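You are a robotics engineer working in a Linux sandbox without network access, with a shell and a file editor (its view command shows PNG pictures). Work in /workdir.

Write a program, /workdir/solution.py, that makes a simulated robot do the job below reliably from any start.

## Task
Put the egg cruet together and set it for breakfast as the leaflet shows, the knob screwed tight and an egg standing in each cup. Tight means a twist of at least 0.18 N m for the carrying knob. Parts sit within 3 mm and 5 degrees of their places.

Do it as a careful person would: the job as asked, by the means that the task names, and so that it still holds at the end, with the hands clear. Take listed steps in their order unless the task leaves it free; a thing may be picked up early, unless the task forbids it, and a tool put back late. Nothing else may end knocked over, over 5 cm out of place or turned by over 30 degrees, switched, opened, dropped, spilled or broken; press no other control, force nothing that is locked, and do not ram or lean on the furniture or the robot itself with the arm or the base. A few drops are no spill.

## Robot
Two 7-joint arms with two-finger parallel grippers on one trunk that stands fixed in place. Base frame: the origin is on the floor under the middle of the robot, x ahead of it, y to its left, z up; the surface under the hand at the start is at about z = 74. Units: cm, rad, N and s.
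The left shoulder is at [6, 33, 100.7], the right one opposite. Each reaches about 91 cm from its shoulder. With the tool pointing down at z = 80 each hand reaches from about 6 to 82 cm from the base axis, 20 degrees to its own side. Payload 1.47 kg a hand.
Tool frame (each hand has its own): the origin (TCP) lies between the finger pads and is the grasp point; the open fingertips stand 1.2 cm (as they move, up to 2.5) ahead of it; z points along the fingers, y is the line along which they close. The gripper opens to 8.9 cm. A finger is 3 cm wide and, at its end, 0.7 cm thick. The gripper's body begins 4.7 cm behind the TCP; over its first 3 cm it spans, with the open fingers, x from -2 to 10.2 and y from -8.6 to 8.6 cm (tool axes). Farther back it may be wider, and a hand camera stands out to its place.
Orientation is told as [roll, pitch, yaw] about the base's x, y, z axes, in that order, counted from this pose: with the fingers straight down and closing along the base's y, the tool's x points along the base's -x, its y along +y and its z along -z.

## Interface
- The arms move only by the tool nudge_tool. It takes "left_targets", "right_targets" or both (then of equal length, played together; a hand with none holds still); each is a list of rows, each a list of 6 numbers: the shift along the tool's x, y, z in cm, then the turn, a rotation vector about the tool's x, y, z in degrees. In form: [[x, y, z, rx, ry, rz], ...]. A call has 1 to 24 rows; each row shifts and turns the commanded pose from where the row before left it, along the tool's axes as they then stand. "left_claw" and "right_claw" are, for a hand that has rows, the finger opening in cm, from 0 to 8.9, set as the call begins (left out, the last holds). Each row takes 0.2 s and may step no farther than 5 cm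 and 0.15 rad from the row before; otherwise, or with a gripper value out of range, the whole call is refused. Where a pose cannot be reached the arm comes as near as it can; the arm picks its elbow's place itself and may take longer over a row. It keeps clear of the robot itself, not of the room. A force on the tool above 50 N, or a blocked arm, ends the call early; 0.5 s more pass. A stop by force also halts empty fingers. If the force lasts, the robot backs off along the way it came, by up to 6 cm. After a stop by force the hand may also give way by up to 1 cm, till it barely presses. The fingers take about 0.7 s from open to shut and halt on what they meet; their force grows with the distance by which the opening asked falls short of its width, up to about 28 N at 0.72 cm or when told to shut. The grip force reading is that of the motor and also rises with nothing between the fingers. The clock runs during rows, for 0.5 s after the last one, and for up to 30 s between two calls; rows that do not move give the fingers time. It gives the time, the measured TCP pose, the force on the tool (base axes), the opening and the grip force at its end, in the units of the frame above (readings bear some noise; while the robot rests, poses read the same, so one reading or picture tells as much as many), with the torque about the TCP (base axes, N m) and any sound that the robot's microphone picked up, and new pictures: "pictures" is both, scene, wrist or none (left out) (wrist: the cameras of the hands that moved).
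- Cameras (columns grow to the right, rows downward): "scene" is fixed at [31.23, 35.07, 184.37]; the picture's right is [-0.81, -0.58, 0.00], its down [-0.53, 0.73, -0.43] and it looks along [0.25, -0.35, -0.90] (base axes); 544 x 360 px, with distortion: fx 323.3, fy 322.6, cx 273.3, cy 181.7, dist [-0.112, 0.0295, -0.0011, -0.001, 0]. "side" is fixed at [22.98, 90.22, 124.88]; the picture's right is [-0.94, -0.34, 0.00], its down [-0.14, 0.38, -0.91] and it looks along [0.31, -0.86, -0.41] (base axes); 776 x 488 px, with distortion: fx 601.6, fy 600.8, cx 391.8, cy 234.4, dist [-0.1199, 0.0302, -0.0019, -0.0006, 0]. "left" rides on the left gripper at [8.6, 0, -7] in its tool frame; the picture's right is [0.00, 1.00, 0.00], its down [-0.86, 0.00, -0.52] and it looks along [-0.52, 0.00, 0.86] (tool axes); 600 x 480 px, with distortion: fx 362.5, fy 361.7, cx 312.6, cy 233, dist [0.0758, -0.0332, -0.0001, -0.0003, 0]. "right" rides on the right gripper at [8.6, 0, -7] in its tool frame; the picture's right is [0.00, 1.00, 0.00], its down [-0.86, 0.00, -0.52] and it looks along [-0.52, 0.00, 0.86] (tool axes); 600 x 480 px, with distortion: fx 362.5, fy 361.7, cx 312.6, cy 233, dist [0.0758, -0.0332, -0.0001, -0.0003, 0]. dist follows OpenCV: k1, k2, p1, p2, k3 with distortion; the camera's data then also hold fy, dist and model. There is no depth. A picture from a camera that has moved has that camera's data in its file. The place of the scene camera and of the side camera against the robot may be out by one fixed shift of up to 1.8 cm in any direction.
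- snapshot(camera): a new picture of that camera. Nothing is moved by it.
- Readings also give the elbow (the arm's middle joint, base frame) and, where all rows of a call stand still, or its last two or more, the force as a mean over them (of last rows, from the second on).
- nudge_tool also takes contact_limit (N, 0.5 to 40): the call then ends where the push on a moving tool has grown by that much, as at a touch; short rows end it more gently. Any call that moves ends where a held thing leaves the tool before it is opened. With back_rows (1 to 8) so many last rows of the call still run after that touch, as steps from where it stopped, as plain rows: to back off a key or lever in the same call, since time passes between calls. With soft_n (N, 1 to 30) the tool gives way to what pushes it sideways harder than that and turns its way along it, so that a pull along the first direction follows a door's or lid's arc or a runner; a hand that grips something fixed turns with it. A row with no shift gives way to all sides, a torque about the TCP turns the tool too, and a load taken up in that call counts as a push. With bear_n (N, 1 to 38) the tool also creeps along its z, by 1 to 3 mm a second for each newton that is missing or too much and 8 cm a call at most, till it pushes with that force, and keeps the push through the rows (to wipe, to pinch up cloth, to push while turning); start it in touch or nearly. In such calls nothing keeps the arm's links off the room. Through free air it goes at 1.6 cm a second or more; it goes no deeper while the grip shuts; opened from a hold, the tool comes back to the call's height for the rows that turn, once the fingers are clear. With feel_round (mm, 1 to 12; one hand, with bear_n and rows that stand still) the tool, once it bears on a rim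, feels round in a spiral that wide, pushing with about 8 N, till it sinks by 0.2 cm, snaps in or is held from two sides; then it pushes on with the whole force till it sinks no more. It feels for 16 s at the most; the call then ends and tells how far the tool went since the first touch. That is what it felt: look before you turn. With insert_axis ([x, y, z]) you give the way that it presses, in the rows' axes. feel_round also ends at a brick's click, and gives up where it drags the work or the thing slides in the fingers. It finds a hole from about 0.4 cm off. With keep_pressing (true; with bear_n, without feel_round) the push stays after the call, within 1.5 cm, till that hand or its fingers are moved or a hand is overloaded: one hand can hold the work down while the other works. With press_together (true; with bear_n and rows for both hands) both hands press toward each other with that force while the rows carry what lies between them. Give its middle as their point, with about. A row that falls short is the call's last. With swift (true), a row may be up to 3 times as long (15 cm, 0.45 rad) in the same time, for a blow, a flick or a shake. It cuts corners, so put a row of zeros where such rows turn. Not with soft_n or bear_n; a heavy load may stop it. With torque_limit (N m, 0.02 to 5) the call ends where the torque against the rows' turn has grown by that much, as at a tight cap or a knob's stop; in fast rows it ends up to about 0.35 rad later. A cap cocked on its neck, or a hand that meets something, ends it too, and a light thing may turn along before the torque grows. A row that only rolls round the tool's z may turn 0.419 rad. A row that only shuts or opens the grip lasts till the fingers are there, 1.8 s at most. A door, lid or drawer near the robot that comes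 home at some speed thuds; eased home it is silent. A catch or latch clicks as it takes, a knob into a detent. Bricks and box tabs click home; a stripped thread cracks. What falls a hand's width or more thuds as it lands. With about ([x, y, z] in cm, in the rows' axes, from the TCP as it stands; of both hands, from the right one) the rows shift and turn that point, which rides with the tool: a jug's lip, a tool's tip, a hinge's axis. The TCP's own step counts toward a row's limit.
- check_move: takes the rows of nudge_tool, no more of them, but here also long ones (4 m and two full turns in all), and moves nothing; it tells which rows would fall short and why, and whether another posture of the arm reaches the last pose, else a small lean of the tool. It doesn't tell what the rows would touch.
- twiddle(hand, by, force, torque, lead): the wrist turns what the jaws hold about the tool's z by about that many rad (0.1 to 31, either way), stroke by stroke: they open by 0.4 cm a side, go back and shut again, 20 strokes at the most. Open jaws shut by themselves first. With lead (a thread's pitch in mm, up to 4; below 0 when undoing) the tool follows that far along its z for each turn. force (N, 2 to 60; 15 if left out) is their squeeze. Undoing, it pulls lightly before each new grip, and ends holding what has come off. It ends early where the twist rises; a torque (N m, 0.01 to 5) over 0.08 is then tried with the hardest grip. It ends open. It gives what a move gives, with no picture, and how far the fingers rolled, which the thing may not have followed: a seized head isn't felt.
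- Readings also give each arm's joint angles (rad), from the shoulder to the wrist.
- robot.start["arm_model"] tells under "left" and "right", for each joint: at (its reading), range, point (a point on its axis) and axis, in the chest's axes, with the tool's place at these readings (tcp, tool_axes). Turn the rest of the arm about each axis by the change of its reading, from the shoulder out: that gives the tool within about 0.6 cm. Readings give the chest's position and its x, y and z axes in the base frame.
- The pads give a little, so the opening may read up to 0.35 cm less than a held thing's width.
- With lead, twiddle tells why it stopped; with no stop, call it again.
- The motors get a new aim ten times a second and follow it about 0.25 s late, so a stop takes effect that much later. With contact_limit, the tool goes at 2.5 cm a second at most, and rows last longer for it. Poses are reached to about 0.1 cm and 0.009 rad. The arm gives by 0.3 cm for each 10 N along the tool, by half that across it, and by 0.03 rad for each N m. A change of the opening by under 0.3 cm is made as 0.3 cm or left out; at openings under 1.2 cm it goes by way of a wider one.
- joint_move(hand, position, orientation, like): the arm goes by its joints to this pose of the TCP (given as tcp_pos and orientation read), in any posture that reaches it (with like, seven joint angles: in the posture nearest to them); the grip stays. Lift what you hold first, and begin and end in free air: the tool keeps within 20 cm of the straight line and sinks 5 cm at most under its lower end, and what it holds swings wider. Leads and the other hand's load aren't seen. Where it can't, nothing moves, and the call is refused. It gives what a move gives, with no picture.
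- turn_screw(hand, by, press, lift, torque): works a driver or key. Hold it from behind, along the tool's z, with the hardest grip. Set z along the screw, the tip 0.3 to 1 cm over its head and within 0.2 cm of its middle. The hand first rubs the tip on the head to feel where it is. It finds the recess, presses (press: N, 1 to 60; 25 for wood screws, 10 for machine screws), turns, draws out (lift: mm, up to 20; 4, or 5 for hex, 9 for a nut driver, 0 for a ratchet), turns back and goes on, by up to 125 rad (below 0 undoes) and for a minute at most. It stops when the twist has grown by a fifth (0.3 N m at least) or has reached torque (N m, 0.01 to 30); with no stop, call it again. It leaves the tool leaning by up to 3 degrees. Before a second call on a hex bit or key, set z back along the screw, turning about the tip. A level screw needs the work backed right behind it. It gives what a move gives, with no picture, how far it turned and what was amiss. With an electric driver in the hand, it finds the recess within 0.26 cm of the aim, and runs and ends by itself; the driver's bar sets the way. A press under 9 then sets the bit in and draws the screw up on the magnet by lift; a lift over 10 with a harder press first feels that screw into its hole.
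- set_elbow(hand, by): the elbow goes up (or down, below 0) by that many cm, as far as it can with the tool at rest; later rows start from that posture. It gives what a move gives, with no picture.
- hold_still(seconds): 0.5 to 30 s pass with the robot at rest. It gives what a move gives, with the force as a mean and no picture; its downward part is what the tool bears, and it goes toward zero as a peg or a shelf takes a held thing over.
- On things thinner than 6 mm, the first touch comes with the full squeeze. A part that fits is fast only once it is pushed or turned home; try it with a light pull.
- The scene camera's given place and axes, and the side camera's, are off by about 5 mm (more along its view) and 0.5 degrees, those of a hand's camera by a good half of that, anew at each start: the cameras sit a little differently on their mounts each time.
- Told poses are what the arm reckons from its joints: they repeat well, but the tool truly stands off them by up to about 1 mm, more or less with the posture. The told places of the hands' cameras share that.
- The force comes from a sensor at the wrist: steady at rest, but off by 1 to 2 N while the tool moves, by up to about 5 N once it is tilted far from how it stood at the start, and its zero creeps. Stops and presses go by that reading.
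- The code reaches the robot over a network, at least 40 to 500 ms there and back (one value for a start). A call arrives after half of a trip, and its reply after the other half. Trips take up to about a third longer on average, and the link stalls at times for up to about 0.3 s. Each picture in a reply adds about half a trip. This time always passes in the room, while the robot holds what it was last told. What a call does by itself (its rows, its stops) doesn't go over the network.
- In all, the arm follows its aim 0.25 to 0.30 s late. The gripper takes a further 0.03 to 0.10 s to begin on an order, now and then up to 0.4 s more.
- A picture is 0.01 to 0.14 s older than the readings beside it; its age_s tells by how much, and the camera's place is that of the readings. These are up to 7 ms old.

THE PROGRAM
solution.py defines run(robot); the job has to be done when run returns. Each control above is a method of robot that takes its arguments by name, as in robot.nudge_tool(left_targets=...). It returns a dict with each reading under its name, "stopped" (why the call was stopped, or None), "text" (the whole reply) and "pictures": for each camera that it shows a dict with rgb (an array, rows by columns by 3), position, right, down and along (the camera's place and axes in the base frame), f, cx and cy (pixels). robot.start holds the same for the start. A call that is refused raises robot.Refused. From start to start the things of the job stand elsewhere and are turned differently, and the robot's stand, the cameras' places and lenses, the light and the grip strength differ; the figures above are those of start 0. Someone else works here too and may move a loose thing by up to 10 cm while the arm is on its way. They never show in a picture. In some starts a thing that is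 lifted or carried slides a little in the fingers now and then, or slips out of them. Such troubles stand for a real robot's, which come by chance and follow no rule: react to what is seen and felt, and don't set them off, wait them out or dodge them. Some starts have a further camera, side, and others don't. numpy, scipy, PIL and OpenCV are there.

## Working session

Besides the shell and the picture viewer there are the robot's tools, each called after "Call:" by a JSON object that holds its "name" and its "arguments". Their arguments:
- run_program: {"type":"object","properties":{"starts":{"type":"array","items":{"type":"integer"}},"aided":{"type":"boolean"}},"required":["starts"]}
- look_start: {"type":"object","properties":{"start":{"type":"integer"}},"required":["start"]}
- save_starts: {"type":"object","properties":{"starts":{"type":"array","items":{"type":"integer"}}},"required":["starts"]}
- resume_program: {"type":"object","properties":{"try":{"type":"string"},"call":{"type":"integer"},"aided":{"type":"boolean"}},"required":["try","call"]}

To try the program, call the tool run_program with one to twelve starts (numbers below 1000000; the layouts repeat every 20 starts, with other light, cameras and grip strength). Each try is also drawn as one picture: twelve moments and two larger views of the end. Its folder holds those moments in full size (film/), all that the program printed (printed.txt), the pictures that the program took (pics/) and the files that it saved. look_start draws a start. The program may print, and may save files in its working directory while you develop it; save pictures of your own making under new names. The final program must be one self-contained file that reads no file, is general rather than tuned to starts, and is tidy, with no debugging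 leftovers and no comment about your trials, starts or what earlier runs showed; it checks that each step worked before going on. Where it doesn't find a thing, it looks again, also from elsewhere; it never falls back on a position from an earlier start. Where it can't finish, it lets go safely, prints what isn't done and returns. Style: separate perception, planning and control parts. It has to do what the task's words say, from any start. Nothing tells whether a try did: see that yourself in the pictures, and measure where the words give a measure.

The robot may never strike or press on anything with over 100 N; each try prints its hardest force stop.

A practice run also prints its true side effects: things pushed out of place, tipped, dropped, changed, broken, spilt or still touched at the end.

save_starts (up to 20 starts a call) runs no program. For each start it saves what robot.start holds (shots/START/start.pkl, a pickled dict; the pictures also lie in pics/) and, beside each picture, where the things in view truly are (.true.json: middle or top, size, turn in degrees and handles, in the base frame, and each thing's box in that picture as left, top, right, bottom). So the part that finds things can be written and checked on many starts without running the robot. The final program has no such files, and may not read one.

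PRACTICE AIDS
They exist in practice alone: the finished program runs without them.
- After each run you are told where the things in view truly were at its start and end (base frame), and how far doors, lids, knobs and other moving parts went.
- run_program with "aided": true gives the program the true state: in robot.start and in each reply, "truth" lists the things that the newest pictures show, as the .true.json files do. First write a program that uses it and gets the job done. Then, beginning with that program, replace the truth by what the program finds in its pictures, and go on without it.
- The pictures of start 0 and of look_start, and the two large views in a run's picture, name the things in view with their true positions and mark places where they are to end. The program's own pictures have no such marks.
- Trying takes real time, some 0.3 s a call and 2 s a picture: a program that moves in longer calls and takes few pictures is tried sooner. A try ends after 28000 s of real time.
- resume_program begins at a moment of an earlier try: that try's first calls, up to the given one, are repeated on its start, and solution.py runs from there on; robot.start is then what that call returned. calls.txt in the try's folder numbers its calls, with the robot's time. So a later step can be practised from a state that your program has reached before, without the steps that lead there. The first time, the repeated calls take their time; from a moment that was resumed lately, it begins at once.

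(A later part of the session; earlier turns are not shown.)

Call:
{"name": "run_program", "arguments": {"starts": [153,156,158,166,163,160]}}

```text
start 153: the program ran to its end; ended at 2353 s after 1140 calls; force stops 0; side effects: none; picture: runs/051_start153/film.png
truly, at the start (base frame, cm): wooden column middle [37.4, 27.9, 76.4], turned -159.0 degrees; spoon bar middle [69.5, 21.8, 75.4], turned -3.0 degrees; egg cup middle [72.5, 34.5, 77.1], turned -25.0 degrees; boiled egg middle [45.2, -32.3, 76.8], turned 122.0 degrees; egg cup middle [52.0, 15.4, 77.1], turned 152.0 degrees; boiled egg middle [52.0, -41.3, 77.7], turned 93.0 degrees; egg cup middle [53.3, 27.8, 77.1], turned 21.0 degrees; boiled egg middle [61.1, -17.8, 77.7], turned -178.0 degrees; egg cup middle [59.9, 13.6, 77.1], turned 105.0 degrees; boiled egg middle [60.4, -30.0, 77.9], turned -90.0 degrees; egg spoon middle [68.9, -20.5, 80.7], turned -90.0 degrees; egg spoon middle [68.9, -25.0, 80.7], turned -90.0 degrees; egg spoon middle [68.9, -29.5, 80.7], turned -90.0 degrees; egg spoon middle [68.9, -34.0, 80.7], turned -90.0 degrees; salt pot middle [59.7, -48.4, 75.4], turned -179.0 degrees; pepper pot middle [55.4, -31.9, 77.7], turned 90.0 degrees
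truly, at the end (base frame, cm): wooden column middle [58.4, -2.4, 78.1], turned -55.0 degrees; spoon bar middle [58.4, -2.5, 81.1], turned -90.0 degrees; egg cup middle [63.2, 1.1, 77.1], turned -18.0 degrees; boiled egg middle [53.7, 1.1, 79.7], turned 118.0 degrees; egg cup middle [53.7, -6.1, 77.1], turned -20.0 degrees; boiled egg middle [63.2, 1.1, 79.7], turned 119.0 degrees; egg cup middle [53.7, 1.1, 77.1], turned 7.0 degrees; boiled egg middle [63.2, -6.1, 79.7], turned 168.0 degrees; egg cup middle [63.2, -6.1, 77.1], turned -161.0 degrees; boiled egg middle [53.7, -6.1, 79.7], turned 43.0 degrees; egg spoon middle [58.3, -5.7, 80.7], turned -89.0 degrees; egg spoon middle [58.5, 0.6, 80.7], turned -90.0 degrees; egg spoon middle [58.4, -8.3, 80.7], turned -89.0 degrees; egg spoon middle [58.4, 3.4, 80.7], turned 93.0 degrees; salt pot middle [58.4, 6.5, 77.7], turned 176.0 degrees; pepper pot middle [58.4, -11.5, 77.7], turned -7.0 degrees
setback: there is no clear way
setback: the fingers met something on the way to the cup
setback: the spoon doesn't go into its place
the cruet is put together and set

start 156: the program ran to its end; ended at 1783 s after 801 calls; force stops 0; side effects: none; picture: runs/051_start156/film.png
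truly, at the start (base frame, cm): wooden column middle [43.0, 21.0, 76.4], turned -161.0 degrees; spoon bar middle [76.9, 34.6, 75.4], turned -88.0 degrees; egg cup middle [59.4, 41.5, 77.1], turned 141.0 degrees; boiled egg middle [50.1, -8.2, 76.8], turned 29.0 degrees; egg cup middle [70.2, 21.6, 77.1], turned -76.0 degrees; boiled egg middle [47.9, -27.5, 76.2], turned 67.0 degrees; egg cup middle [61.7, 21.5, 77.1], turned -168.0 degrees; boiled egg middle [73.9, -9.7, 76.1], turned 168.0 degrees; egg cup middle [60.3, 30.8, 77.1], turned -132.0 degrees; boiled egg middle [59.6, -13.7, 77.7], turned -29.0 degrees; egg spoon middle [73.9, -15.5, 80.7], turned -90.0 degrees; egg spoon middle [73.9, -20.0, 80.7], turned -90.0 degrees; egg spoon middle [73.9, -24.5, 80.7], turned -90.0 degrees; egg spoon middle [73.9, -29.0, 80.7], turned -90.0 degrees; salt pot middle [53.0, -44.6, 75.5], turned -3.0 degrees; pepper pot middle [81.2, -29.0, 75.5], turned 88.0 degrees
truly, at the end (base frame, cm): wooden column middle [63.4, 2.5, 78.1], turned -151.0 degrees; spoon bar middle [63.4, 2.6, 81.1], turned 90.0 degrees; egg cup middle [68.0, -1.0, 77.1], turned -66.0 degrees; boiled egg middle [68.0, -1.0, 79.7], turned 164.0 degrees; egg cup middle [68.2, 6.1, 77.1], turned -52.0 degrees; boiled egg middle [58.6, -1.1, 79.7], turned -104.0 degrees; egg cup middle [58.6, -1.1, 77.1], turned 39.0 degrees; boiled egg middle [58.8, 6.2, 79.7], turned -33.0 degrees; egg cup middle [58.8, 6.1, 77.1], turned -145.0 degrees; boiled egg middle [68.2, 6.1, 79.7], turned 30.0 degrees; egg spoon middle [63.6, 8.3, 80.7], turned -94.0 degrees; egg spoon middle [63.3, -3.1, 80.7], turned -90.0 degrees; egg spoon middle [63.5, 5.6, 80.7], turned -91.0 degrees; egg spoon middle [63.4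, -0.6, 80.7], turned -90.0 degrees; salt pot middle [63.5, 11.5, 77.7], turned -76.0 degrees; pepper pot middle [63.4, -6.5, 77.7], turned 170.0 degrees
the cruet is put together and set

start 158: the program ran to its end; ended at 1480 s after 637 calls; force stops 0; side effects: none; picture: runs/051_start158/film.png
truly, at the start (base frame, cm): wooden column middle [50.7, 21.2, 77.3], turned 5.0 degrees; spoon bar middle [70.1, 30.8, 75.4], turned -91.0 degrees; egg cup middle [52.6, 36.0, 77.1], turned -91.0 degrees; boiled egg middle [42.5, -28.0, 76.8], turned -81.0 degrees; egg cup middle [62.4, 20.6, 77.1], turned 76.0 degrees; boiled egg middle [44.0, -18.4, 76.8], turned -33.0 degrees; egg cup middle [60.1, 39.8, 77.1], turned 37.0 degrees; boiled egg middle [61.3, -39.8, 77.7], turned -166.0 degrees; egg cup middle [59.5, 30.1, 77.1], turned 3.0 degrees; boiled egg middle [69.5, -40.1, 77.7], turned -5.0 degrees; egg spoon middle [68.9, -20.5, 80.7], turned -90.0 degrees; egg spoon middle [68.9, -25.0, 80.7], turned -90.0 degrees; egg spoon middle [68.9, -29.5, 80.7], turned -90.0 degrees; egg spoon middle [68.9, -34.0, 80.7], turned -90.0 degrees; salt pot middle [72.4, -30.4, 77.7], turned 175.0 degrees; pepper pot middle [58.4, -33.6, 77.7], turned 63.0 degrees
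truly, at the end (base frame, cm): wooden column middle [58.4, -2.5, 78.1], turned 15.0 degrees; spoon bar middle [58.4, -2.5, 81.1], turned -90.0 degrees; egg cup middle [53.8, 1.1, 77.1], turned -106.0 degrees; boiled egg middle [53.8, 1.1, 79.7], turned -91.0 degrees; egg cup middle [63.2, 1.1, 77.1], turned 103.0 degrees; boiled egg middle [63.2, 1.2, 79.7], turned -40.0 degrees; egg cup middle [63.1, -6.0, 77.1], turned -164.0 degrees; boiled egg middle [63.1, -6.0, 79.7], turned -162.0 degrees; egg cup middle [53.8, -6.0, 77.1], turned -170.0 degrees; boiled egg middle [53.8, -6.0, 79.7], turned 51.0 degrees; egg spoon middle [58.4, -5.6, 80.7], turned -90.0 degrees; egg spoon middle [58.3, 0.6, 80.7], turned -90.0 degrees; egg spoon middle [58.4, -8.3, 80.7], turned -90.0 degrees; egg spoon middle [58.4, 3.2, 80.7], turned 90.0 degrees; salt pot middle [58.4, 6.6, 77.7], turned -120.0 degrees; pepper pot middle [58.3, -11.5, 77.7], turned 6.0 degrees
the cruet is put together and set

start 166: the program ran to its end; ended at 2234 s after 1014 calls; force stops 0; side effects: none; picture: runs/051_start166/film.png
truly, at the start (base frame, cm): wooden column middle [48.9, 28.4, 75.2], turned -91.0 degrees; spoon bar middle [77.0, 40.5, 75.4], turned 37.0 degrees; egg cup middle [57.4, 45.0, 77.1], turned -90.0 degrees; boiled egg middle [49.3, -21.6, 76.8], turned 2.0 degrees; egg cup middle [64.8, 26.8, 77.1], turned -170.0 degrees; boiled egg middle [49.4, -5.4, 76.8], turned 118.0 degrees; egg cup middle [65.9, 45.0, 77.1], turned -90.0 degrees; boiled egg middle [63.8, -16.4, 77.7], turned 153.0 degrees; egg cup middle [65.9, 36.5, 77.1], turned -90.0 degrees; boiled egg middle [71.8, -20.2, 77.5], turned -97.0 degrees; egg spoon middle [75.7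, -9.4, 80.7], turned -92.0 degrees; egg spoon middle [75.6, -13.9, 80.7], turned -92.0 degrees; egg spoon middle [75.4, -18.4, 80.7], turned -92.0 degrees; egg spoon middle [75.2, -22.9, 80.7], turned -92.0 degrees; salt pot middle [64.7, -29.2, 77.7], turned -16.0 degrees; pepper pot middle [75.5, -31.9, 77.7], turned -137.0 degrees
truly, at the end (base frame, cm): wooden column middle [63.4, 7.5, 78.1], turned -54.0 degrees; spoon bar middle [63.4, 7.5, 81.1], turned 91.0 degrees; egg cup middle [58.8, 11.1, 77.1], turned -120.0 degrees; boiled egg middle [58.7, 3.9, 79.7], turned 4.0 degrees; egg cup middle [68.1, 3.8, 77.1], turned -175.0 degrees; boiled egg middle [68.1, 3.8, 79.7], turned 166.0 degrees; egg cup middle [58.7, 3.8, 77.1], turned 94.0 degrees; boiled egg middle [68.2, 11.1, 79.7], turned -154.0 degrees; egg cup middle [68.2, 11.1, 77.1], turned -75.0 degrees; boiled egg middle [58.8, 11.1, 79.7], turned -42.0 degrees; egg spoon middle [63.3, 10.8, 80.7], turned 91.0 degrees; egg spoon middle [63.2, 13.3, 80.7], turned -90.0 degrees; egg spoon middle [63.4, 1.6, 80.7], turned -90.0 degrees; egg spoon middle [63.5, 4.2, 80.7], turned -90.0 degrees; salt pot middle [63.5, 16.5, 77.7], turned -51.0 degrees; pepper pot middle [63.4, -1.4, 77.7], turned -11.0 degrees
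setback: the left arm didn't get where it should
setback: the spoon doesn't go into its place
the cruet is put together and set

start 163: the program ran to its end; ended at 2668 s after 1366 calls; force stops 0; side effects: none; picture: runs/051_start163/film.png
truly, at the start (base frame, cm): wooden column middle [46.5, 25.0, 76.4], turned 48.0 degrees; spoon bar middle [78.5, 43.9, 74.5], turned -89.0 degrees; egg cup middle [63.2, 45.4, 77.1], turned -67.0 degrees; boiled egg middle [49.4, -29.9, 76.8], turned 75.0 degrees; egg cup middle [62.9, 21.8, 77.1], turned 28.0 degrees; boiled egg middle [48.1, -18.6, 76.2], turned 109.0 degrees; egg cup middle [73.6, 32.9, 77.1], turned -31.0 degrees; boiled egg middle [60.6, -33.1, 77.7], turned -42.0 degrees; egg cup middle [75.5, 15.1, 76.0], turned 169.0 degrees; boiled egg middle [53.2, -39.3, 77.7], turned -58.0 degrees; egg spoon middle [73.9, -15.5, 80.7], turned -90.0 degrees; egg spoon middle [73.9, -20.0, 80.7], turned -90.0 degrees; egg spoon middle [73.9, -24.5, 80.7], turned -90.0 degrees; egg spoon middle [73.9, -29.0, 80.7], turned -90.0 degrees; salt pot middle [77.5, -29.6, 77.7], turned 95.0 degrees; pepper pot middle [69.0, -23.7, 77.7], turned 31.0 degrees
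truly, at the end (base frame, cm): wooden column middle [63.4, 2.5, 78.1], turned 61.0 degrees; spoon bar middle [83.2, 48.7, 74.5], turned -89.0 degrees; egg cup middle [63.2, 45.4, 77.1], turned -67.0 degrees; boiled egg middle [49.4, -29.9, 76.8], turned 75.0 degrees; egg cup middle [62.9, 21.8, 77.1], turned 28.0 degrees; boiled egg middle [48.1, -18.6, 76.2], turned 109.0 degrees; egg cup middle [73.6, 32.9, 77.1], turned -31.0 degrees; boiled egg middle [60.6, -33.1, 77.7], turned -42.0 degrees; egg cup middle [75.5, 15.1, 76.0], turned 169.0 degrees; boiled egg middle [53.2, -39.3, 77.7], turned -58.0 degrees; egg spoon middle [73.9, -15.5, 80.7], turned -90.0 degrees; egg spoon middle [73.9, -20.0, 80.7], turned -90.0 degrees; egg spoon middle [73.9, -24.5, 80.7], turned -90.0 degrees; egg spoon middle [73.9, -29.0, 80.7], turned -90.0 degrees; salt pot middle [77.5, -29.6, 77.7], turned 95.0 degrees; pepper pot middle [69.0, -23.7, 77.7], turned 31.0 degrees
setback: the fingers didn't close on the spoon bar as they should
setback: there is no way to bring the spoon bar to its place
setback: there is no way to bring the spoon bar to its place
setback: there is no way to bring the spoon bar to its place
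setback: there is no way to bring the spoon bar to its place
setback: there is no way to bring the spoon bar to its place
setback: there is no way to bring the spoon bar to its place
setback: there is no way to bring the spoon bar to its place
setback: there is no way to bring the spoon bar to its place
setback: there is no way to bring the spoon bar to its place
setback: there is no way to bring the spoon bar to its place
setback: there is no way to bring the spoon bar to its place
setback: there is no way to bring the spoon bar to its place
setback: there is no way to bring the spoon bar to its place
setback: there is no way to bring the spoon bar to its place
setback: there is no way to bring the spoon bar to its place
setback: there is no way to bring the spoon bar to its place
setback: there is no way to bring the spoon bar to its place
not done: spoon bar, knob, cup 1, cup 2, cup 3, cup 4, egg 1, egg 2, egg 3, egg 4, salt pot, pepper pot, spoon 1, spoon 2, spoon 3, spoon 4

start 160: the program ran to its end; ended at 1749 s after 781 calls; force stops 0; side effects: none; picture: runs/051_start160/film.png
truly, at the start (base frame, cm): wooden column middle [42.5, 23.5, 76.4], turned 20.0 degrees; spoon bar middle [76.3, 34.1, 75.4], turned -91.0 degrees; egg cup middle [60.5, 43.8, 77.1], turned 67.0 degrees; boiled egg middle [51.4, -15.0, 76.8], turned 69.0 degrees; egg cup middle [66.2, 29.8, 77.1], turned 142.0 degrees; boiled egg middle [48.1, -34.1, 76.8], turned 81.0 degrees; egg cup middle [67.4, 39.3, 77.1], turned -91.0 degrees; boiled egg middle [65.9, -16.0, 77.9], turned -90.0 degrees; egg cup middle [56.7, 19.5, 77.1], turned 77.0 degrees; boiled egg middle [74.2, -44.5, 76.2], turned 63.0 degrees; egg spoon middle [74.4, -14.5, 80.7],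 turned -90.0 degrees; egg spoon middle [74.4, -19.0, 80.7], turned -90.0 degrees; egg spoon middle [74.4, -23.5, 80.7], turned -90.0 degrees; egg spoon middle [74.4, -28.0, 80.7], turned -90.0 degrees; salt pot middle [68.1, -34.3, 77.7], turned -20.0 degrees; pepper pot middle [62.3, -23.5, 77.7], turned 13.0 degrees
truly, at the end (base frame, cm): wooden column middle [63.3, 2.6, 78.1], turned 126.0 degrees; spoon bar middle [63.3, 2.6, 81.1], turned 90.0 degrees; egg cup middle [58.7, 6.2, 77.1], turned -15.0 degrees; boiled egg middle [68.1, -1.0, 79.7], turned 44.0 degrees; egg cup middle [68.0, -1.0, 77.1], turned -53.0 degrees; boiled egg middle [58.7, -1.0, 79.7], turned 75.0 degrees; egg cup middle [58.7, -1.0, 77.1], turned 86.0 degrees; boiled egg middle [68.0, 6.2, 79.7], turned -96.0 degrees; egg cup middle [68.0, 6.3, 77.1], turned 116.0 degrees; boiled egg middle [58.7, 6.2, 79.7], turned 80.0 degrees; egg spoon middle [63.3, 8.3, 80.7], turned -94.0 degrees; egg spoon middle [63.5, -3.2, 80.7], turned -90.0 degrees; egg spoon middle [63.2, 5.9, 80.7], turned -91.0 degrees; egg spoon middle [63.4, -0.6, 80.7], turned -90.0 degrees; salt pot middle [63.3, 11.6, 77.7], turned 45.0 degrees; pepper pot middle [63.4, -6.5, 77.7], turned -101.0 degrees
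setback: the cup slipped out of the fingers
the cruet is put together and set
```

```bash
cd /workdir; ls; ls src; wc -l src/*.py solution.py; cmp solution.py bak/solution_051.py && echo same; ls runs | tail -12; cat runs/051_start163/printed.txt | head -60
```

```text
bak
dev
pics
runs
shots
solution.py
src
start0
tmp
00_head.py
10_geometry.py
20_shapes.py
22_models.py
24_hand.py
26_leaflet.py
30_view.py
32_fit.py
34_scene.py
36_held.py
40_kinematics.py
42_routes.py
44_grips.py
46_transfers.py
50_control.py
52_arms.py
54_lookout.py
56_handler.py
60_job.py
    14 src/00_head.py
   170 src/10_geometry.py
    94 src/20_shapes.py
   178 src/22_models.py
    43 src/24_hand.py
    59 src/26_leaflet.py
   121 src/30_view.py
   195 src/32_fit.py
   323 src/34_scene.py
    88 src/36_held.py
   114 src/40_kinematics.py
    88 src/42_routes.py
    99 src/44_grips.py
   303 src/46_transfers.py
   123 src/50_control.py
    70 src/52_arms.py
   122 src/54_lookout.py
   280 src/56_handler.py
   140 src/60_job.py
  2572 solution.py
  5196 total
same
045_start152
046_start146
047_start146
048_start146
049_start146
050_start146
051_start153
051_start156
051_start158
051_start160
051_start163
051_start166
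setback: the fingers didn't close on the spoon bar as they should
setback: there is no way to bring the spoon bar to its place
setback: there is no way to bring the spoon bar to its place
setback: there is no way to bring the spoon bar to its place
setback: there is no way to bring the spoon bar to its place
setback: there is no way to bring the spoon bar to its place
setback: there is no way to bring the spoon bar to its place
setback: there is no way to bring the spoon bar to its place
setback: there is no way to bring the spoon bar to its place
setback: there is no way to bring the spoon bar to its place
setback: there is no way to bring the spoon bar to its place
setback: there is no way to bring the spoon bar to its place
setback: there is no way to bring the spoon bar to its place
setback: there is no way to bring the spoon bar to its place
setback: there is no way to bring the spoon bar to its place
setback: there is no way to bring the spoon bar to its place
setback: there is no way to bring the spoon bar to its place
setback: there is no way to bring the spoon bar to its place
not done: spoon bar, knob, cup 1, cup 2, cup 3, cup 4, egg 1, egg 2, egg 3, egg 4, salt pot, pepper pot, spoon 1, spoon 2, spoon 3, spoon 4
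```

```bash
cd /workdir; ls runs/051_start163; ls runs/051_start163/pics | tail -40; wc -l runs/051_start163/calls.txt; tail -70 runs/051_start163/calls.txt | cut -c1-220
```

```text
calls.txt
film
film.png
pics
printed.txt
solution.py
936_left.json
936_left.png
938_left.json
938_left.png
940_left.json
940_left.png
942_left.json
942_left.png
944_left.json
944_left.png
947_left.json
947_left.png
952_left.json
952_left.png
958_left.json
958_left.png
962_left.json
962_left.png
965_right.json
965_right.png
967_right.json
967_right.png
969_right.json
969_right.png
971_right.json
971_right.png
973_right.json
973_right.png
975_right.json
975_right.png
979_right.json
979_right.png
984_right.json
984_right.png
989_right.json
989_right.png
993_right.json
993_right.png
997_left.json
997_left.png
1366 runs/051_start163/calls.txt
1297 2535.4 s nudge_tool
1298 2537.8 s joint_move
1299 2539.6 s nudge_tool
1300 2541.8 s joint_move
1301 2542.8 s nudge_tool
1302 2544.5 s joint_move
1303 2545.5 s nudge_tool
1304 2548.4 s joint_move
1305 2549.4 s nudge_tool
1306 2551.9 s joint_move
1307 2555.0 s joint_move
1308 2556.0 s nudge_tool
1309 2558.4 s joint_move
1310 2560.7 s joint_move
1311 2563.1 s joint_move
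1312 2565.3 s joint_move
1313 2566.4 s nudge_tool
1314 2568.8 s joint_move
1315 2571.1 s joint_move
1316 2573.5 s joint_move
1317 2575.8 s joint_move
1318 2576.8 s nudge_tool
1319 2578.8 s joint_move
1320 2580.7 s joint_move
1321 2582.6 s joint_move
1322 2583.6 s nudge_tool
1323 2585.7 s joint_move
1324 2587.6 s joint_move
1325 2588.6 s nudge_tool
1326 2590.6 s joint_move
1327 2591.6 s nudge_tool
1328 2593.2 s joint_move
1329 2594.2 s nudge_tool
1330 2596.5 s joint_move
1331 2597.5 s nudge_tool
1332 2599.7 s joint_move
1333 2601.5 s nudge_tool
1334 2603.6 s joint_move
1335 2604.6 s nudge_tool
1336 2606.8 s joint_move
1337 2608.9 s joint_move
1338 2610.8 s joint_move
1339 2611.8 s nudge_tool
1340 2614.3 s joint_move
1341 2616.6 s joint_move
1342 2618.9 s joint_move
1343 2621.3 s joint_move
1344 2622.3 s nudge_tool
1345 2624.7 s joint_move
1346 2627.0 s joint_move
1347 2629.3 s joint_move
1348 2631.6 s joint_move
1349 2632.6 s nudge_tool
1350 2634.6 s joint_move
1351 2636.5 s joint_move
1352 2638.4 s joint_move
1353 2639.4 s nudge_tool
1354 2642.8 s joint_move
1355 2645.1 s joint_move
1356 2647.2 s joint_move
1357 2648.3 s nudge_tool
1358 2650.5 s joint_move
1359 2652.7 s joint_move
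1360 2654.8 s joint_move
1361 2656.9 s joint_move
1362 2657.9 s nudge_tool
1363 2663.3 s nudge_tool
1364 2665.4 s joint_move
1365 2667.3 s joint_move
1366 2668.3 s joint_move
```

```bash
cd /workdir; cat src/44_grips.py src/46_transfers.py
```

```text
@dataclass
class Grip:
    """A way to hold a thing: the tool's pose in the thing's frame. An exact grip will do for the final placing.

    Fingers that come at the thing askew need some extra width.
    """
    tool: np.ndarray
    width: float
    cost: float
    exact: bool
    extra: float = 0.0


def pad_spots(width, spots):
    """The tool's poses, with their costs, that bring spots of the pads (x, inset from the tip) to the origin."""
    return [(FINGERS_DOWN @ shift(x=-x, z=inset - fingertip(width)), cost) for x, inset, cost in spots]


def pitch_range(limit):
    return np.append(span(limit, 15), (-7.5, 7.5))


def crosswise(height, width, spots, steepest=45, spin=0, cost=0.0, pitches=pitch_range(135)):
    """Grips that close square to the thing's z, at that height; those pitched up to steepest are exact."""
    return [Grip(shift(z=height) @ turn(Z, spin) @ turn(Y, pitch) @ spot, width, cost + extra + 0.5 * (0 < pitch <= 60),
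                 abs(pitch) <= steepest)
            for pitch in pitches for spot, extra in pad_spots(width, spots)]


def endwise(model, inset):
    """Grips on the two ends, which serve only to fetch a lying thing."""
    return [Grip(shift(z=model.height / 2) @ turn(X, side) @ spot, model.height, extra, False)
            for side in (-90, 90) for spot, extra in pad_spots(model.height, [(0, inset, 1.5), (0, 0.3, 2.5)])]


def pinch(height, pitch):
    """The grip on a lying spoon's stem that brings the pads' lowest corner just past its middle."""
    lean = np.radians(90 - abs(pitch))
    x = np.sign(pitch * lean) * 1.5 - np.sign(pitch) * 0.2 * np.sin(lean)
    cost = 2 + 0.1 * abs(height - 5.5) + 0.5 * abs(np.sin(2 * lean))
    return crosswise(height, 0.7, [(x, 0.2 * np.cos(lean), cost)], -1, pitches=(pitch,))[0]


DEEP, SHALLOW, CORNERS = [(0, 1.5, 0)], [(0, 0.7, 0.4)], [(-0.7, 0.6, 0.9), (0.7, 0.6, 0.9)]
TIPS = [(0, 0, 0), (-1.35, 0.05, 0.6), (1.35, 0.05, 0.6)]
BOWL, BOWL_HEIGHT, BOWL_WIDTH = [(0, 1.3, 0), (-0.5, 1.3, 0.2), (0.5, 1.3, 0.2)], 10.2, 2.1
GRIPS = {
    COLUMN: crosswise(4.6, 2.4, DEEP + SHALLOW + CORNERS, 30) + endwise(COLUMN, 0.7),
    BAR: crosswise(0.5, 2.6, [(0, 0.25, 0)], spin=90, pitches=(0,))
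    + crosswise(0.5, 2.6, [(-1.0, 0.15, 1.5), (1.0, 0.15, 1.5)], spin=90, pitches=span(30, 10))
    + [Grip(shift(y=y, z=0.5) @ turn(Z, 90) @ spot, 2.6, cost, False)
       for y in (-4.5, 4.5) for spot, cost in pad_spots(2.6, [(0, 0.25, 1)])],
    KNOB: crosswise(4.35, 2.8, [(0, 1.0, 0)], 0) + crosswise(4.3, 2.8, [(0, 0.5, 0.5)] + CORNERS, -1)
    + endwise(KNOB, 0.6),
    CUP: crosswise(4.25, 4.9, DEEP + SHALLOW + CORNERS) + crosswise(0.4, 3.4, SHALLOW, -1, cost=1.5)
    + endwise(CUP, 1.2),
    EGG: crosswise(2.62, 4.2, TIPS) + crosswise(2.9, 4.15, TIPS, cost=1.5, pitches=pitch_range(45))
    + crosswise(2.6, 4.25, [(0, 1.0, 0)] + CORNERS, -1) + endwise(EGG, 1.0),
    POT: crosswise(3.7, 2.9, DEEP + SHALLOW + CORNERS) + endwise(POT, 0.7),
    SPOON: crosswise(BOWL_HEIGHT, 0.7, BOWL, 30, 90, pitches=np.arange(-45, 20, 7.5))
    + crosswise(BOWL_HEIGHT, 0.7, BOWL, 30, 90, cost=1.5, pitches=(22.5, 30, 45))
    + [pinch(height, side * pitch)
       for height in (4.8, 6.6) for side in (-1, 1) for pitch in (30, 37.5, 45, 52.5, 60, 75, 90, 105, 120)],
}
# Where fingers can pinch a thing anyhow: a frame whose z runs along that stretch, the stretch's ends, and its width.
SHANKS = {COLUMN: (np.eye(4), 0.4, 4.5, 2.4), KNOB: (np.eye(4), 3.8, 4.8, 2.8), CUP: (np.eye(4), 3.8, 4.3, 4.8),
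          EGG: (np.eye(4), 2.3, 2.9, 4.25), POT: (np.eye(4), 0.8, 4.4, 2.9), SPOON: (np.eye(4), 1.0, 7.6, 0.7),
          BAR: (shift(z=0.5) @ turn(X, -90) @ turn(Z, 90), -5.6, 5.6, 2.6)}


def bites(tools):
    """How far the pads reach over the bar's two long sides, and how far over its two faces."""
    edges = place(inverse(tools), lattice((-1.3, 1.3), (0, BAR.height), span(5.6, 0.4))[:, [0, 2, 1]])
    covered = np.minimum(1.5 - np.abs(edges[..., 0]), fingertip(2.6) - edges[..., 2])
    depths = covered.reshape(len(tools), 2, 2, -1).max(3)
    return depths.max(2).min(1), depths.min(2).max(1)


def rough_grips(model, samples):
    """Tool poses in the thing's frame, extra widths and costs for rows of numbers.

    They tell the place along the shank, the roll round it, the skew against it, the pitch and the spot on the pads.
    """
    axis, first, last, width = SHANKS[model]
    along, roll, skew, pitch, x, inset = samples.T
    tools = axis @ shift(z=along) @ turn(Z, roll) @ turn(X, skew) @ turn(Y, pitch) @ FINGERS_DOWN \
        @ shift(x=-x, z=inset - fingertip(width))
    extras = 3.0 * np.abs(np.tan(np.radians(skew))) + width * (1 / np.cos(np.radians(skew)) - 1)
    off_middle = (2 * along - first - last) / (last - first)
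    costs = (skew / 15) ** 2 + 0.5 * x ** 2 + ramp(-inset, -0.7, -0.1) + off_middle ** 2
    if model is BAR:
        sine, cosine = np.abs([np.sin(np.radians(roll)), np.cos(np.radians(roll))])
        extras += 2.6 * cosine + sine - 2.6
        on_sides, on_faces = bites(tools)
        costs += np.where(sine < 0.6, 4 * sine ** 2 + 20 * ramp(-on_sides, -0.6, 0),
                          1 + 4 * cosine ** 2 + 3 * inset + 20 * ramp(-on_faces, -1.0, -0.3))
    return tools, extras, costs


BACK_OFF, LEAST_PLAY, TRANSFER_COST = 6.0, 0.7, 5.0
OVER_BAR = 10.0  # how far a fallen part is raised to have it clear of the cruet
RANDOM = np.random.default_rng(0)


@dataclass
class Reach:
    """How a hand stands at a place: the tool's pose, the arm's joints, and the way from there out into free air."""
    cost: float
    tool: np.ndarray
    joints: np.ndarray
    way: np.ndarray


@dataclass
class Transfer:
    """One move of a part by one hand.

    With no target the part is only brought out into the open; with its source as the target it is only set right.
    """
    body: Kinematics
    grip: Grip
    source: Place
    pick: Reach
    target: Place = None
    put: Reach = None

    @property
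    def strain(self):
        return self.grip.cost + self.pick.cost

    @property
    def cost(self):
        """Hard reaches count extra, so that two easy moves go before a hard one; a fetch has more moves to follow."""
        reaches = np.array([self.strain, self.put.cost if self.put else 2 * TRANSFER_COST])
        return TRANSFER_COST + (reaches + 2 * np.maximum(reaches - 4, 0)).sum()


def tightness(gaps, floor):
    """A cost for a hand's gaps to other things and to the tops."""
    return 4 * ramp(-gaps, -1.2, -0.1) ** 2 + ramp(-floor, -0.35, -0.08)


class Planner:
    """Finds a string of transfers, with stops in between to change grip or hand, that brings a part to a goal."""

    def __init__(self, scene, bodies, part, grips=None):
        self.scene, self.bodies, self.part, self.model = scene, bodies, part, part.model
        cups = [cup for cup in scene.parts if part.model is EGG and cup.model is CUP and scene.seat_of(CUP, cup.pose)]
        self.flats = sum((CUP.solids.at(cup.pose) for cup in cups), scene.flats().widened(0.35))
        self.obstacles = scene.obstacles(part, *cups)
        self.grips = grips or GRIPS[part.model]
        self.known = {}

    def hand_gaps(self, tools, widths, ways, station, least=0.1):
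        """The hand's least gap to other things on its way in and out, and its gap to the tops."""
        spheres = place(tools, hand_centres(widths))
        closed = place(tools, hand_centres(widths - LEAST_PLAY))
        floor = np.minimum(self.flats.clearance(spheres, HAND_RADII), self.flats.clearance(closed, HAND_RADII))
        gaps = np.where(floor > least - 0.02, 1.5, least)
        ups = () if station.covered else (1.5, 3, 0.7 * station.rise, station.rise)
        for back, up in [(back, 0) for back in (0, 0.25, 0.6, 1)] + [(0, up) for up in ups]:
            rows = gaps > least
            shifted = spheres[rows] + (up * Z + back * ways[rows])[:, None]
            gaps[rows] = np.minimum(gaps[rows], self.obstacles.clearance(shifted, HAND_RADII, 1.5))
        return gaps, floor

    def snag_costs(self, tools):
        """A cost for putting the fingers just where they have failed before."""
        costs = np.zeros(len(tools))
        for snag in self.scene.snags:
            way = inverse(snag) @ tools
            near = np.linalg.norm(way[:, :3, 3], axis=1) < 0.8
            costs += 2.5 * (near & (way[:, 2, 2] > 0.98) & (way[:, 1, 1] ** 2 > 0.95))
        return costs

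    def jam_costs(self, pose, tools, samples):
        """A cost for skewed grips on the bar that can't swing it square, since it would run into something."""
        squared = tools @ inverse(rough_grips(BAR, samples * [1, 1, 0, 1, 1, 1])[0])
        rim = lattice((-1.2, 1.2), span(6.4, 1.6), (0.5,))
        gaps = (self.scene.flats() + self.obstacles).clearance(place(np.vstack([squared, [pose]]), rim), 0 * rim[:, 0])
        return 8 * ramp(min(gaps[-1], 0) - gaps[:-1], 0.05, 0.35)

    def arm_costs(self, body, tools, ways, rise):
        """Postures for the tool poses, with a cost that is infinite where the arm can't work there."""
        joints, fine = body.solve(tools, wall=self.scene.wall)
        costs, rival = body.awkwardness(joints), resting_arm(body.other, self.scene)
        solids = self.flats + self.obstacles + rival
        for ends in (tools, frame(origin=ways) @ tools, shift(z=rise) @ tools):
            postures, reached = body.solve(ends, joints)
            gaps = solids.clearance(body.spheres(body.links(postures)), ARM_SPHERES[:, 4])
            fine &= reached & (gaps > 1.0) & (np.abs(postures - joints).max(1) < 0.9)
            costs = np.maximum(costs, body.awkwardness(postures) + ramp(-gaps, -3, -1))
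        fine &= rival.clearance(*Load(FULL_OPENING).spheres(shift(z=rise) @ tools)) > 2
        return joints, np.where(fine, costs, np.inf)

    def reaches(self, station):
        """The best reach at the station for each arm and grip that have one."""
        if station in self.known:
            return self.known[station]
        usable = [k for k, grip in enumerate(self.grips) if grip.exact or not station.name]
        numbers = np.tile(usable, len(self.model.twins))
        tools = products(station.pose @ self.model.twins, [self.grips[k].tool for k in usable])
        tilts, slopes = angle(tools[:, :3, 2], -Z), np.abs(tools[:, 2, 1])
        keep = (tilts < 80) & (slopes < 0.62)
        numbers, tools, costs = numbers[keep], tools[keep], (0.6 * (tilts / 45) ** 2 + 3 * slopes)[keep]
        widths = np.array([self.grips[k].width + LEAST_PLAY for k in numbers])
        ways = -BACK_OFF * tools[:, :3, 2]
        gaps, floor = self.hand_gaps(tools, widths, ways, station)
        costs += tightness(gaps, floor) + self.snag_costs(tools)
        best = self.known[station] = {}
        for body in self.bodies:
            rows = np.flatnonzero((gaps > 0.1) & body.may_reach(tools))
            joints, extras = self.arm_costs(body, tools[rows], ways[rows], station.rise) if len(rows) else ((), ())
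            for row, posture, extra in zip(rows, joints, extras):
                key, cost = (body, numbers[row]), costs[row] + extra
                if cost < (best[key].cost if key in best else np.inf):
                    best[key] = Reach(cost, tools[row], posture, ways[row])
        return best

    def opening(self, grip, reach, station):
        """The opening that leaves most room both to the part and to its neighbours."""
        plays = np.array([2.4, 1.8, 1.2, LEAST_PLAY])
        widths, tools = grip.width + grip.extra + plays, np.tile(reach.tool, (len(plays), 1, 1))
        gaps, _ = self.hand_gaps(tools, widths, np.tile(reach.way, (len(plays), 1)), station)
        return widths[np.minimum(gaps, plays / 2).argmax()]

    def transfer(self, source, target):
        """The best single move between two stations, as a list that is empty if there is none."""
        picks = self.reaches(source)
        puts = self.reaches(target) if picks else {}
        options = [Transfer(key[0], self.grips[key[1]], source, picks[key], target, puts[key])
                   for key in picks if key in puts]
        return sorted(options, key=lambda option: option.cost)[:1]

    def squaring(self, goal):
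        """A pinch that sets a spoon right in its place, as a list that is empty if there is none.

        The fingers come wide open, so they pass its bowl however that is turned, and the other spoons' too.
        """
        planner = Planner(self.scene, self.bodies, self.part,
                          [replace(grip, extra=BOWL_WIDTH - grip.width) for grip in self.grips])
        planner.obstacles = self.scene.obstacles(*(part for part in self.scene.parts if part.model is SPOON))
        return planner.transfer(goal, goal)

    def rough_reaches(self, body, source, samples):
        """Costs and reaches for rough grips; the last number of each turns the way out from backward to upward.

        A hand that just fails to fit gets a high but finite cost, which tells a search where to go on.
        """
        tools, extras, costs = rough_grips(self.model, samples[:, :6])
        tools = source.pose @ tools
        upward = unit(Z - tools[:, :3, 1] * tools[:, 2:3, 1])
        ways = BACK_OFF * unit(samples[:, 6:] * upward - (1 - samples[:, 6:]) * tools[:, :3, 2])
        rows = np.flatnonzero((angle(tools[:, :3, 2], -Z) < 65) & body.may_reach(tools) & (costs < 20))
        gaps, floor = self.hand_gaps(tools[rows], SHANKS[self.model][3] + extras[rows] + LEAST_PLAY, ways[rows],
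                                     source, -0.8)
        overlap = -np.minimum([gaps, floor], 0).sum(0)
        costs[rows] += tightness(gaps, floor) + self.snag_costs(tools[rows]) \
            + 20 * (np.minimum(gaps, floor) < 0.1) + 20 * overlap
        if self.model is BAR and len(rows):
            costs[rows] += self.jam_costs(source.pose, tools[rows], samples[rows, :6])
        rows = rows[costs[rows].argsort()[:400]]
        joints, strains = self.arm_costs(body, tools[rows], ways[rows], source.rise) if len(rows) else ((), ())
        options = [(Reach(costs[row] + strain, tools[row], posture, ways[row]), extras[row], samples[row])
                   for row, posture, strain in zip(rows, joints, strains) if np.isfinite(strain)]
        return sorted(options, key=lambda option: option[0].cost)

    def fetch(self, source):
        """A move that gets a part out of a tight corner by a rough grip, as a list that is empty if there is none.

        The grip is found by a random search that closes in on the best ones.
        """
        _, first, last, width = SHANKS[self.model]
        limits = np.array([(first, last), (-180, 180), (-25, 25), (-180, 180), (-1.2, 1.2), (0.1, 1.2), (0, 1)])
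        steps, options = np.array([0.5, 8, 6, 8, 0.4, 0.2, 0.3]), []
        for body in self.bodies:
            best = self.rough_reaches(body, source, RANDOM.uniform(*limits.T, (20000, 7)))[:30]
            for scale in (1, 1, 0.6, 0.6, 0.3) if best else ():
                samples = np.repeat([sample for *_, sample in best], 30, 0)
                samples = np.clip(samples + scale * steps * RANDOM.normal(size=samples.shape), *limits.T)
                best = sorted(best + self.rough_reaches(body, source, samples), key=lambda option: option[0].cost)[:30]
            options += [Transfer(body, Grip(inverse(source.pose) @ reach.tool, width, 0.0, False, extra), source, reach)
                        for reach, extra, _ in best[:1] if reach.cost < 20]
        return sorted(options, key=lambda option: option.cost)[:1]

    def may_be_covered(self, source):
        """Whether the part lies loose where something may overhang it."""
        return source.depth <= SEAT_DEPTH and (self.model is SPOON or self.scene.on_base(self.part.centre))

    def way_aside(self, tool, load):
        """The shortest shift that brings a held part out from under what overhangs it, or else the best one.

        Its upward part, which takes the part off the top or out of a seat, is made first.
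        """
        near = self.obstacles[self.obstacles.distances(tool[:3, 3])[:, 0] < 20]

        def overlaps(path):
            centres, radii = load.spheres(frame(origin=path) @ tool)
            return (np.tile(radii, len(path)) - near.distances(centres)).max(1, initial=0)

        def rub(aside):
            path = np.vstack([np.linspace(aside * Z, aside, 15), np.linspace(aside, (*aside[:2], OVER_BAR), 25)])
            return np.maximum(overlaps(path) - at_rest, 0).sum()

        at_rest, best = overlaps(np.zeros((1, 3))), 0 * X
        rises, headings = (0.5,) if self.model is SPOON else (0.1, 0.5, 0.9), turn(Z, np.arange(0, 360, 15))[:, :3, 0]
        for length in (3, 6, 9):
            if rub(best) > 0.3:
                best = min([best] + [length * heading + rise * Z for heading in headings for rise in rises],
                           key=lambda aside: rub(aside) - 0.1 * aside[2])
        return best

    def free_spots(self):
        """Level, roomy spots before the base: toward the left, in the middle and toward the right."""
        middle = self.scene.base[:3, 3]
        spots = middle + lattice(np.arange(-27, 9, 1.5), span(39, 1.5))
        spots[:, 2] = self.scene.ground(spots)
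        ring = 4.5 * turn(Z, span(180, 45))[:, :3, 0]
        level = np.all([self.scene.ground(spots + way) == spots[:, 2] for way in ring], 0)
        spots = spots[level & (spots[:, 2] < middle[2] - 0.3)]
        room = np.minimum(self.obstacles.distances(spots + 1.5 * Z).min(0), 9)
        return [spots[(room - 0.15 * np.linalg.norm(spots - (middle[0] - 15, y, middle[2]), axis=1)).argmax()]
                for y in (middle[1] + 14, middle[1] / 2, middle[1] - 14)]

    def stops(self, tilts=()):
        """Stations where the part can wait: standing ones, and lying ones at its usual tilt or at the given tilts."""
        spots = [shift(*spot) for spot in self.free_spots()]
        standing = [holder for holder in self.scene.holders
                    if holder.model is self.model and self.scene.vacant(holder, self.part)]
        if self.model is SPOON:
            spots = [shift(z=0.15) @ spot for spot in spots]
            standing = [replace(holder, pose=holder.pose @ turn(Z, spin))
                        for holder in standing for spin in (0, 45, 90, 135)]
        if self.model.stands:
            standing = [Place(self.model, spot) for spot in spots]
        lying = self.model.resting(tilts or (self.model.rests[self.model.turned],), 45)
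        return standing, [Place(self.model, pose) for pose in products(spots, lying)]

    def plan(self, source, goal):
        """The cheapest string of transfers that is found, or an empty one; an unscrewed knob is first set aside."""
        def total(string):
            return sum(step.cost for step in string) if string else np.inf

        best, (standing, lying) = self.transfer(source, goal), self.stops()
        if source.name == "knob":
            return [Transfer(step.body, step.grip, source, step.pick) for step in best]
        if self.model is SPOON and source.name == goal.name:
            twist = np.degrees(rotation_between(SPOON.aligned(source.pose, goal.pose), goal.pose)[2])
            if abs(twist) > 4 or not best:
                return self.squaring(goal) or best
        fair_cost = TRANSFER_COST + (5.0 if source.in_rack else 2.5)
        for stops in ([[stop] for stop in standing], [[stop] for stop in lying],
                      [[first, second] for first in lying + standing for second in standing]):
            if stops and total(best) > (len(stops[0]) + 1) * fair_cost:
                for waits in stops:
                    string = []
                    for leg in zip([source] + waits, waits + [goal]):
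                        string = (step := self.transfer(*leg)) and string + step
                        if not string:
                            break
                    best = min(best, string, key=total)
        strain = best[0].strain if best else np.inf
        if not source.name and not source.in_rack and (not best or strain > 6 and not self.part.fetched):
            best = [step for step in self.fetch(source) if step.strain < strain - 3] or best
        if not best and not source.covered and self.may_be_covered(source):
            return self.plan(replace(source, covered=True), goal)
        return best


def viewpoints(scene, body, joints, part, count=2):
    """Tool poses and postures from which a hand's camera has a part well in sight, and what they cost together.

    For a part that has shown badly they are picked partly by chance, so that it is seen from ever new sides.
    """
    leans = np.concatenate([np.eye(4)[None], products(turn(Z, np.arange(0, 360, 45)), turn(Y, (20, 40)))])
    spots = products(products(leans, FINGERS_DOWN @ turn(Z, np.arange(0, 360, 45))), shift(z=(-11, -15, -20)))
    tools, blockers = shift(*part.centre) @ spots, scene.obstacles(part)
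    solids = scene.flats() + scene.obstacles() + resting_arm(body.other, scene)
    tools = tools[body.may_reach(tools) & (solids.clearance(*Load(FULL_OPENING).spheres(tools)) > 2.5)]
    if not len(tools):
        return [], np.inf
    postures, fine = body.solve(tools, wall=scene.wall)
    fine &= solids.clearance(body.spheres(body.links(postures)), ARM_SPHERES[:, 4]) > 2.5
    rays = place(tools, CAMERA[:3, 3]) - part.centre
    points = place(part.pose, part.model.hull[::len(part.model.hull) // 40])
    blockers = blockers[blockers.distances(part.centre)[:, 0] < 14]
    hidden = np.array([blockers.block(points, part.centre + ray).mean() for ray in rays])
    costs = np.where(fine, 0.7 * body.awkwardness(postures) + 4 * hidden + np.abs(angle(rays, Z) - 42) / 25
                     + 0.15 * (np.linalg.norm(rays, axis=1) - 20), np.inf)
    costs += RANDOM.uniform(0, 2, len(costs)) * (part.quality < SURE)
    chosen, total = [], 0
    for _ in range(count):
        ranks = costs + 0.1 * np.abs(postures - joints).sum(1)
        best = ranks.argmin()
        if np.isfinite(costs[best]):
            chosen.append((tools[best], postures[best]))
        total, joints = total + costs[best], postures[best]
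        costs += 4 * (1 - np.sin(np.radians(angle(rays * [1, 1, 0], rays[best] * [1, 1, 0])))) \
            + 3 * ramp(-angle(rays, rays[best]), -50, -20)
    return chosen, total
```

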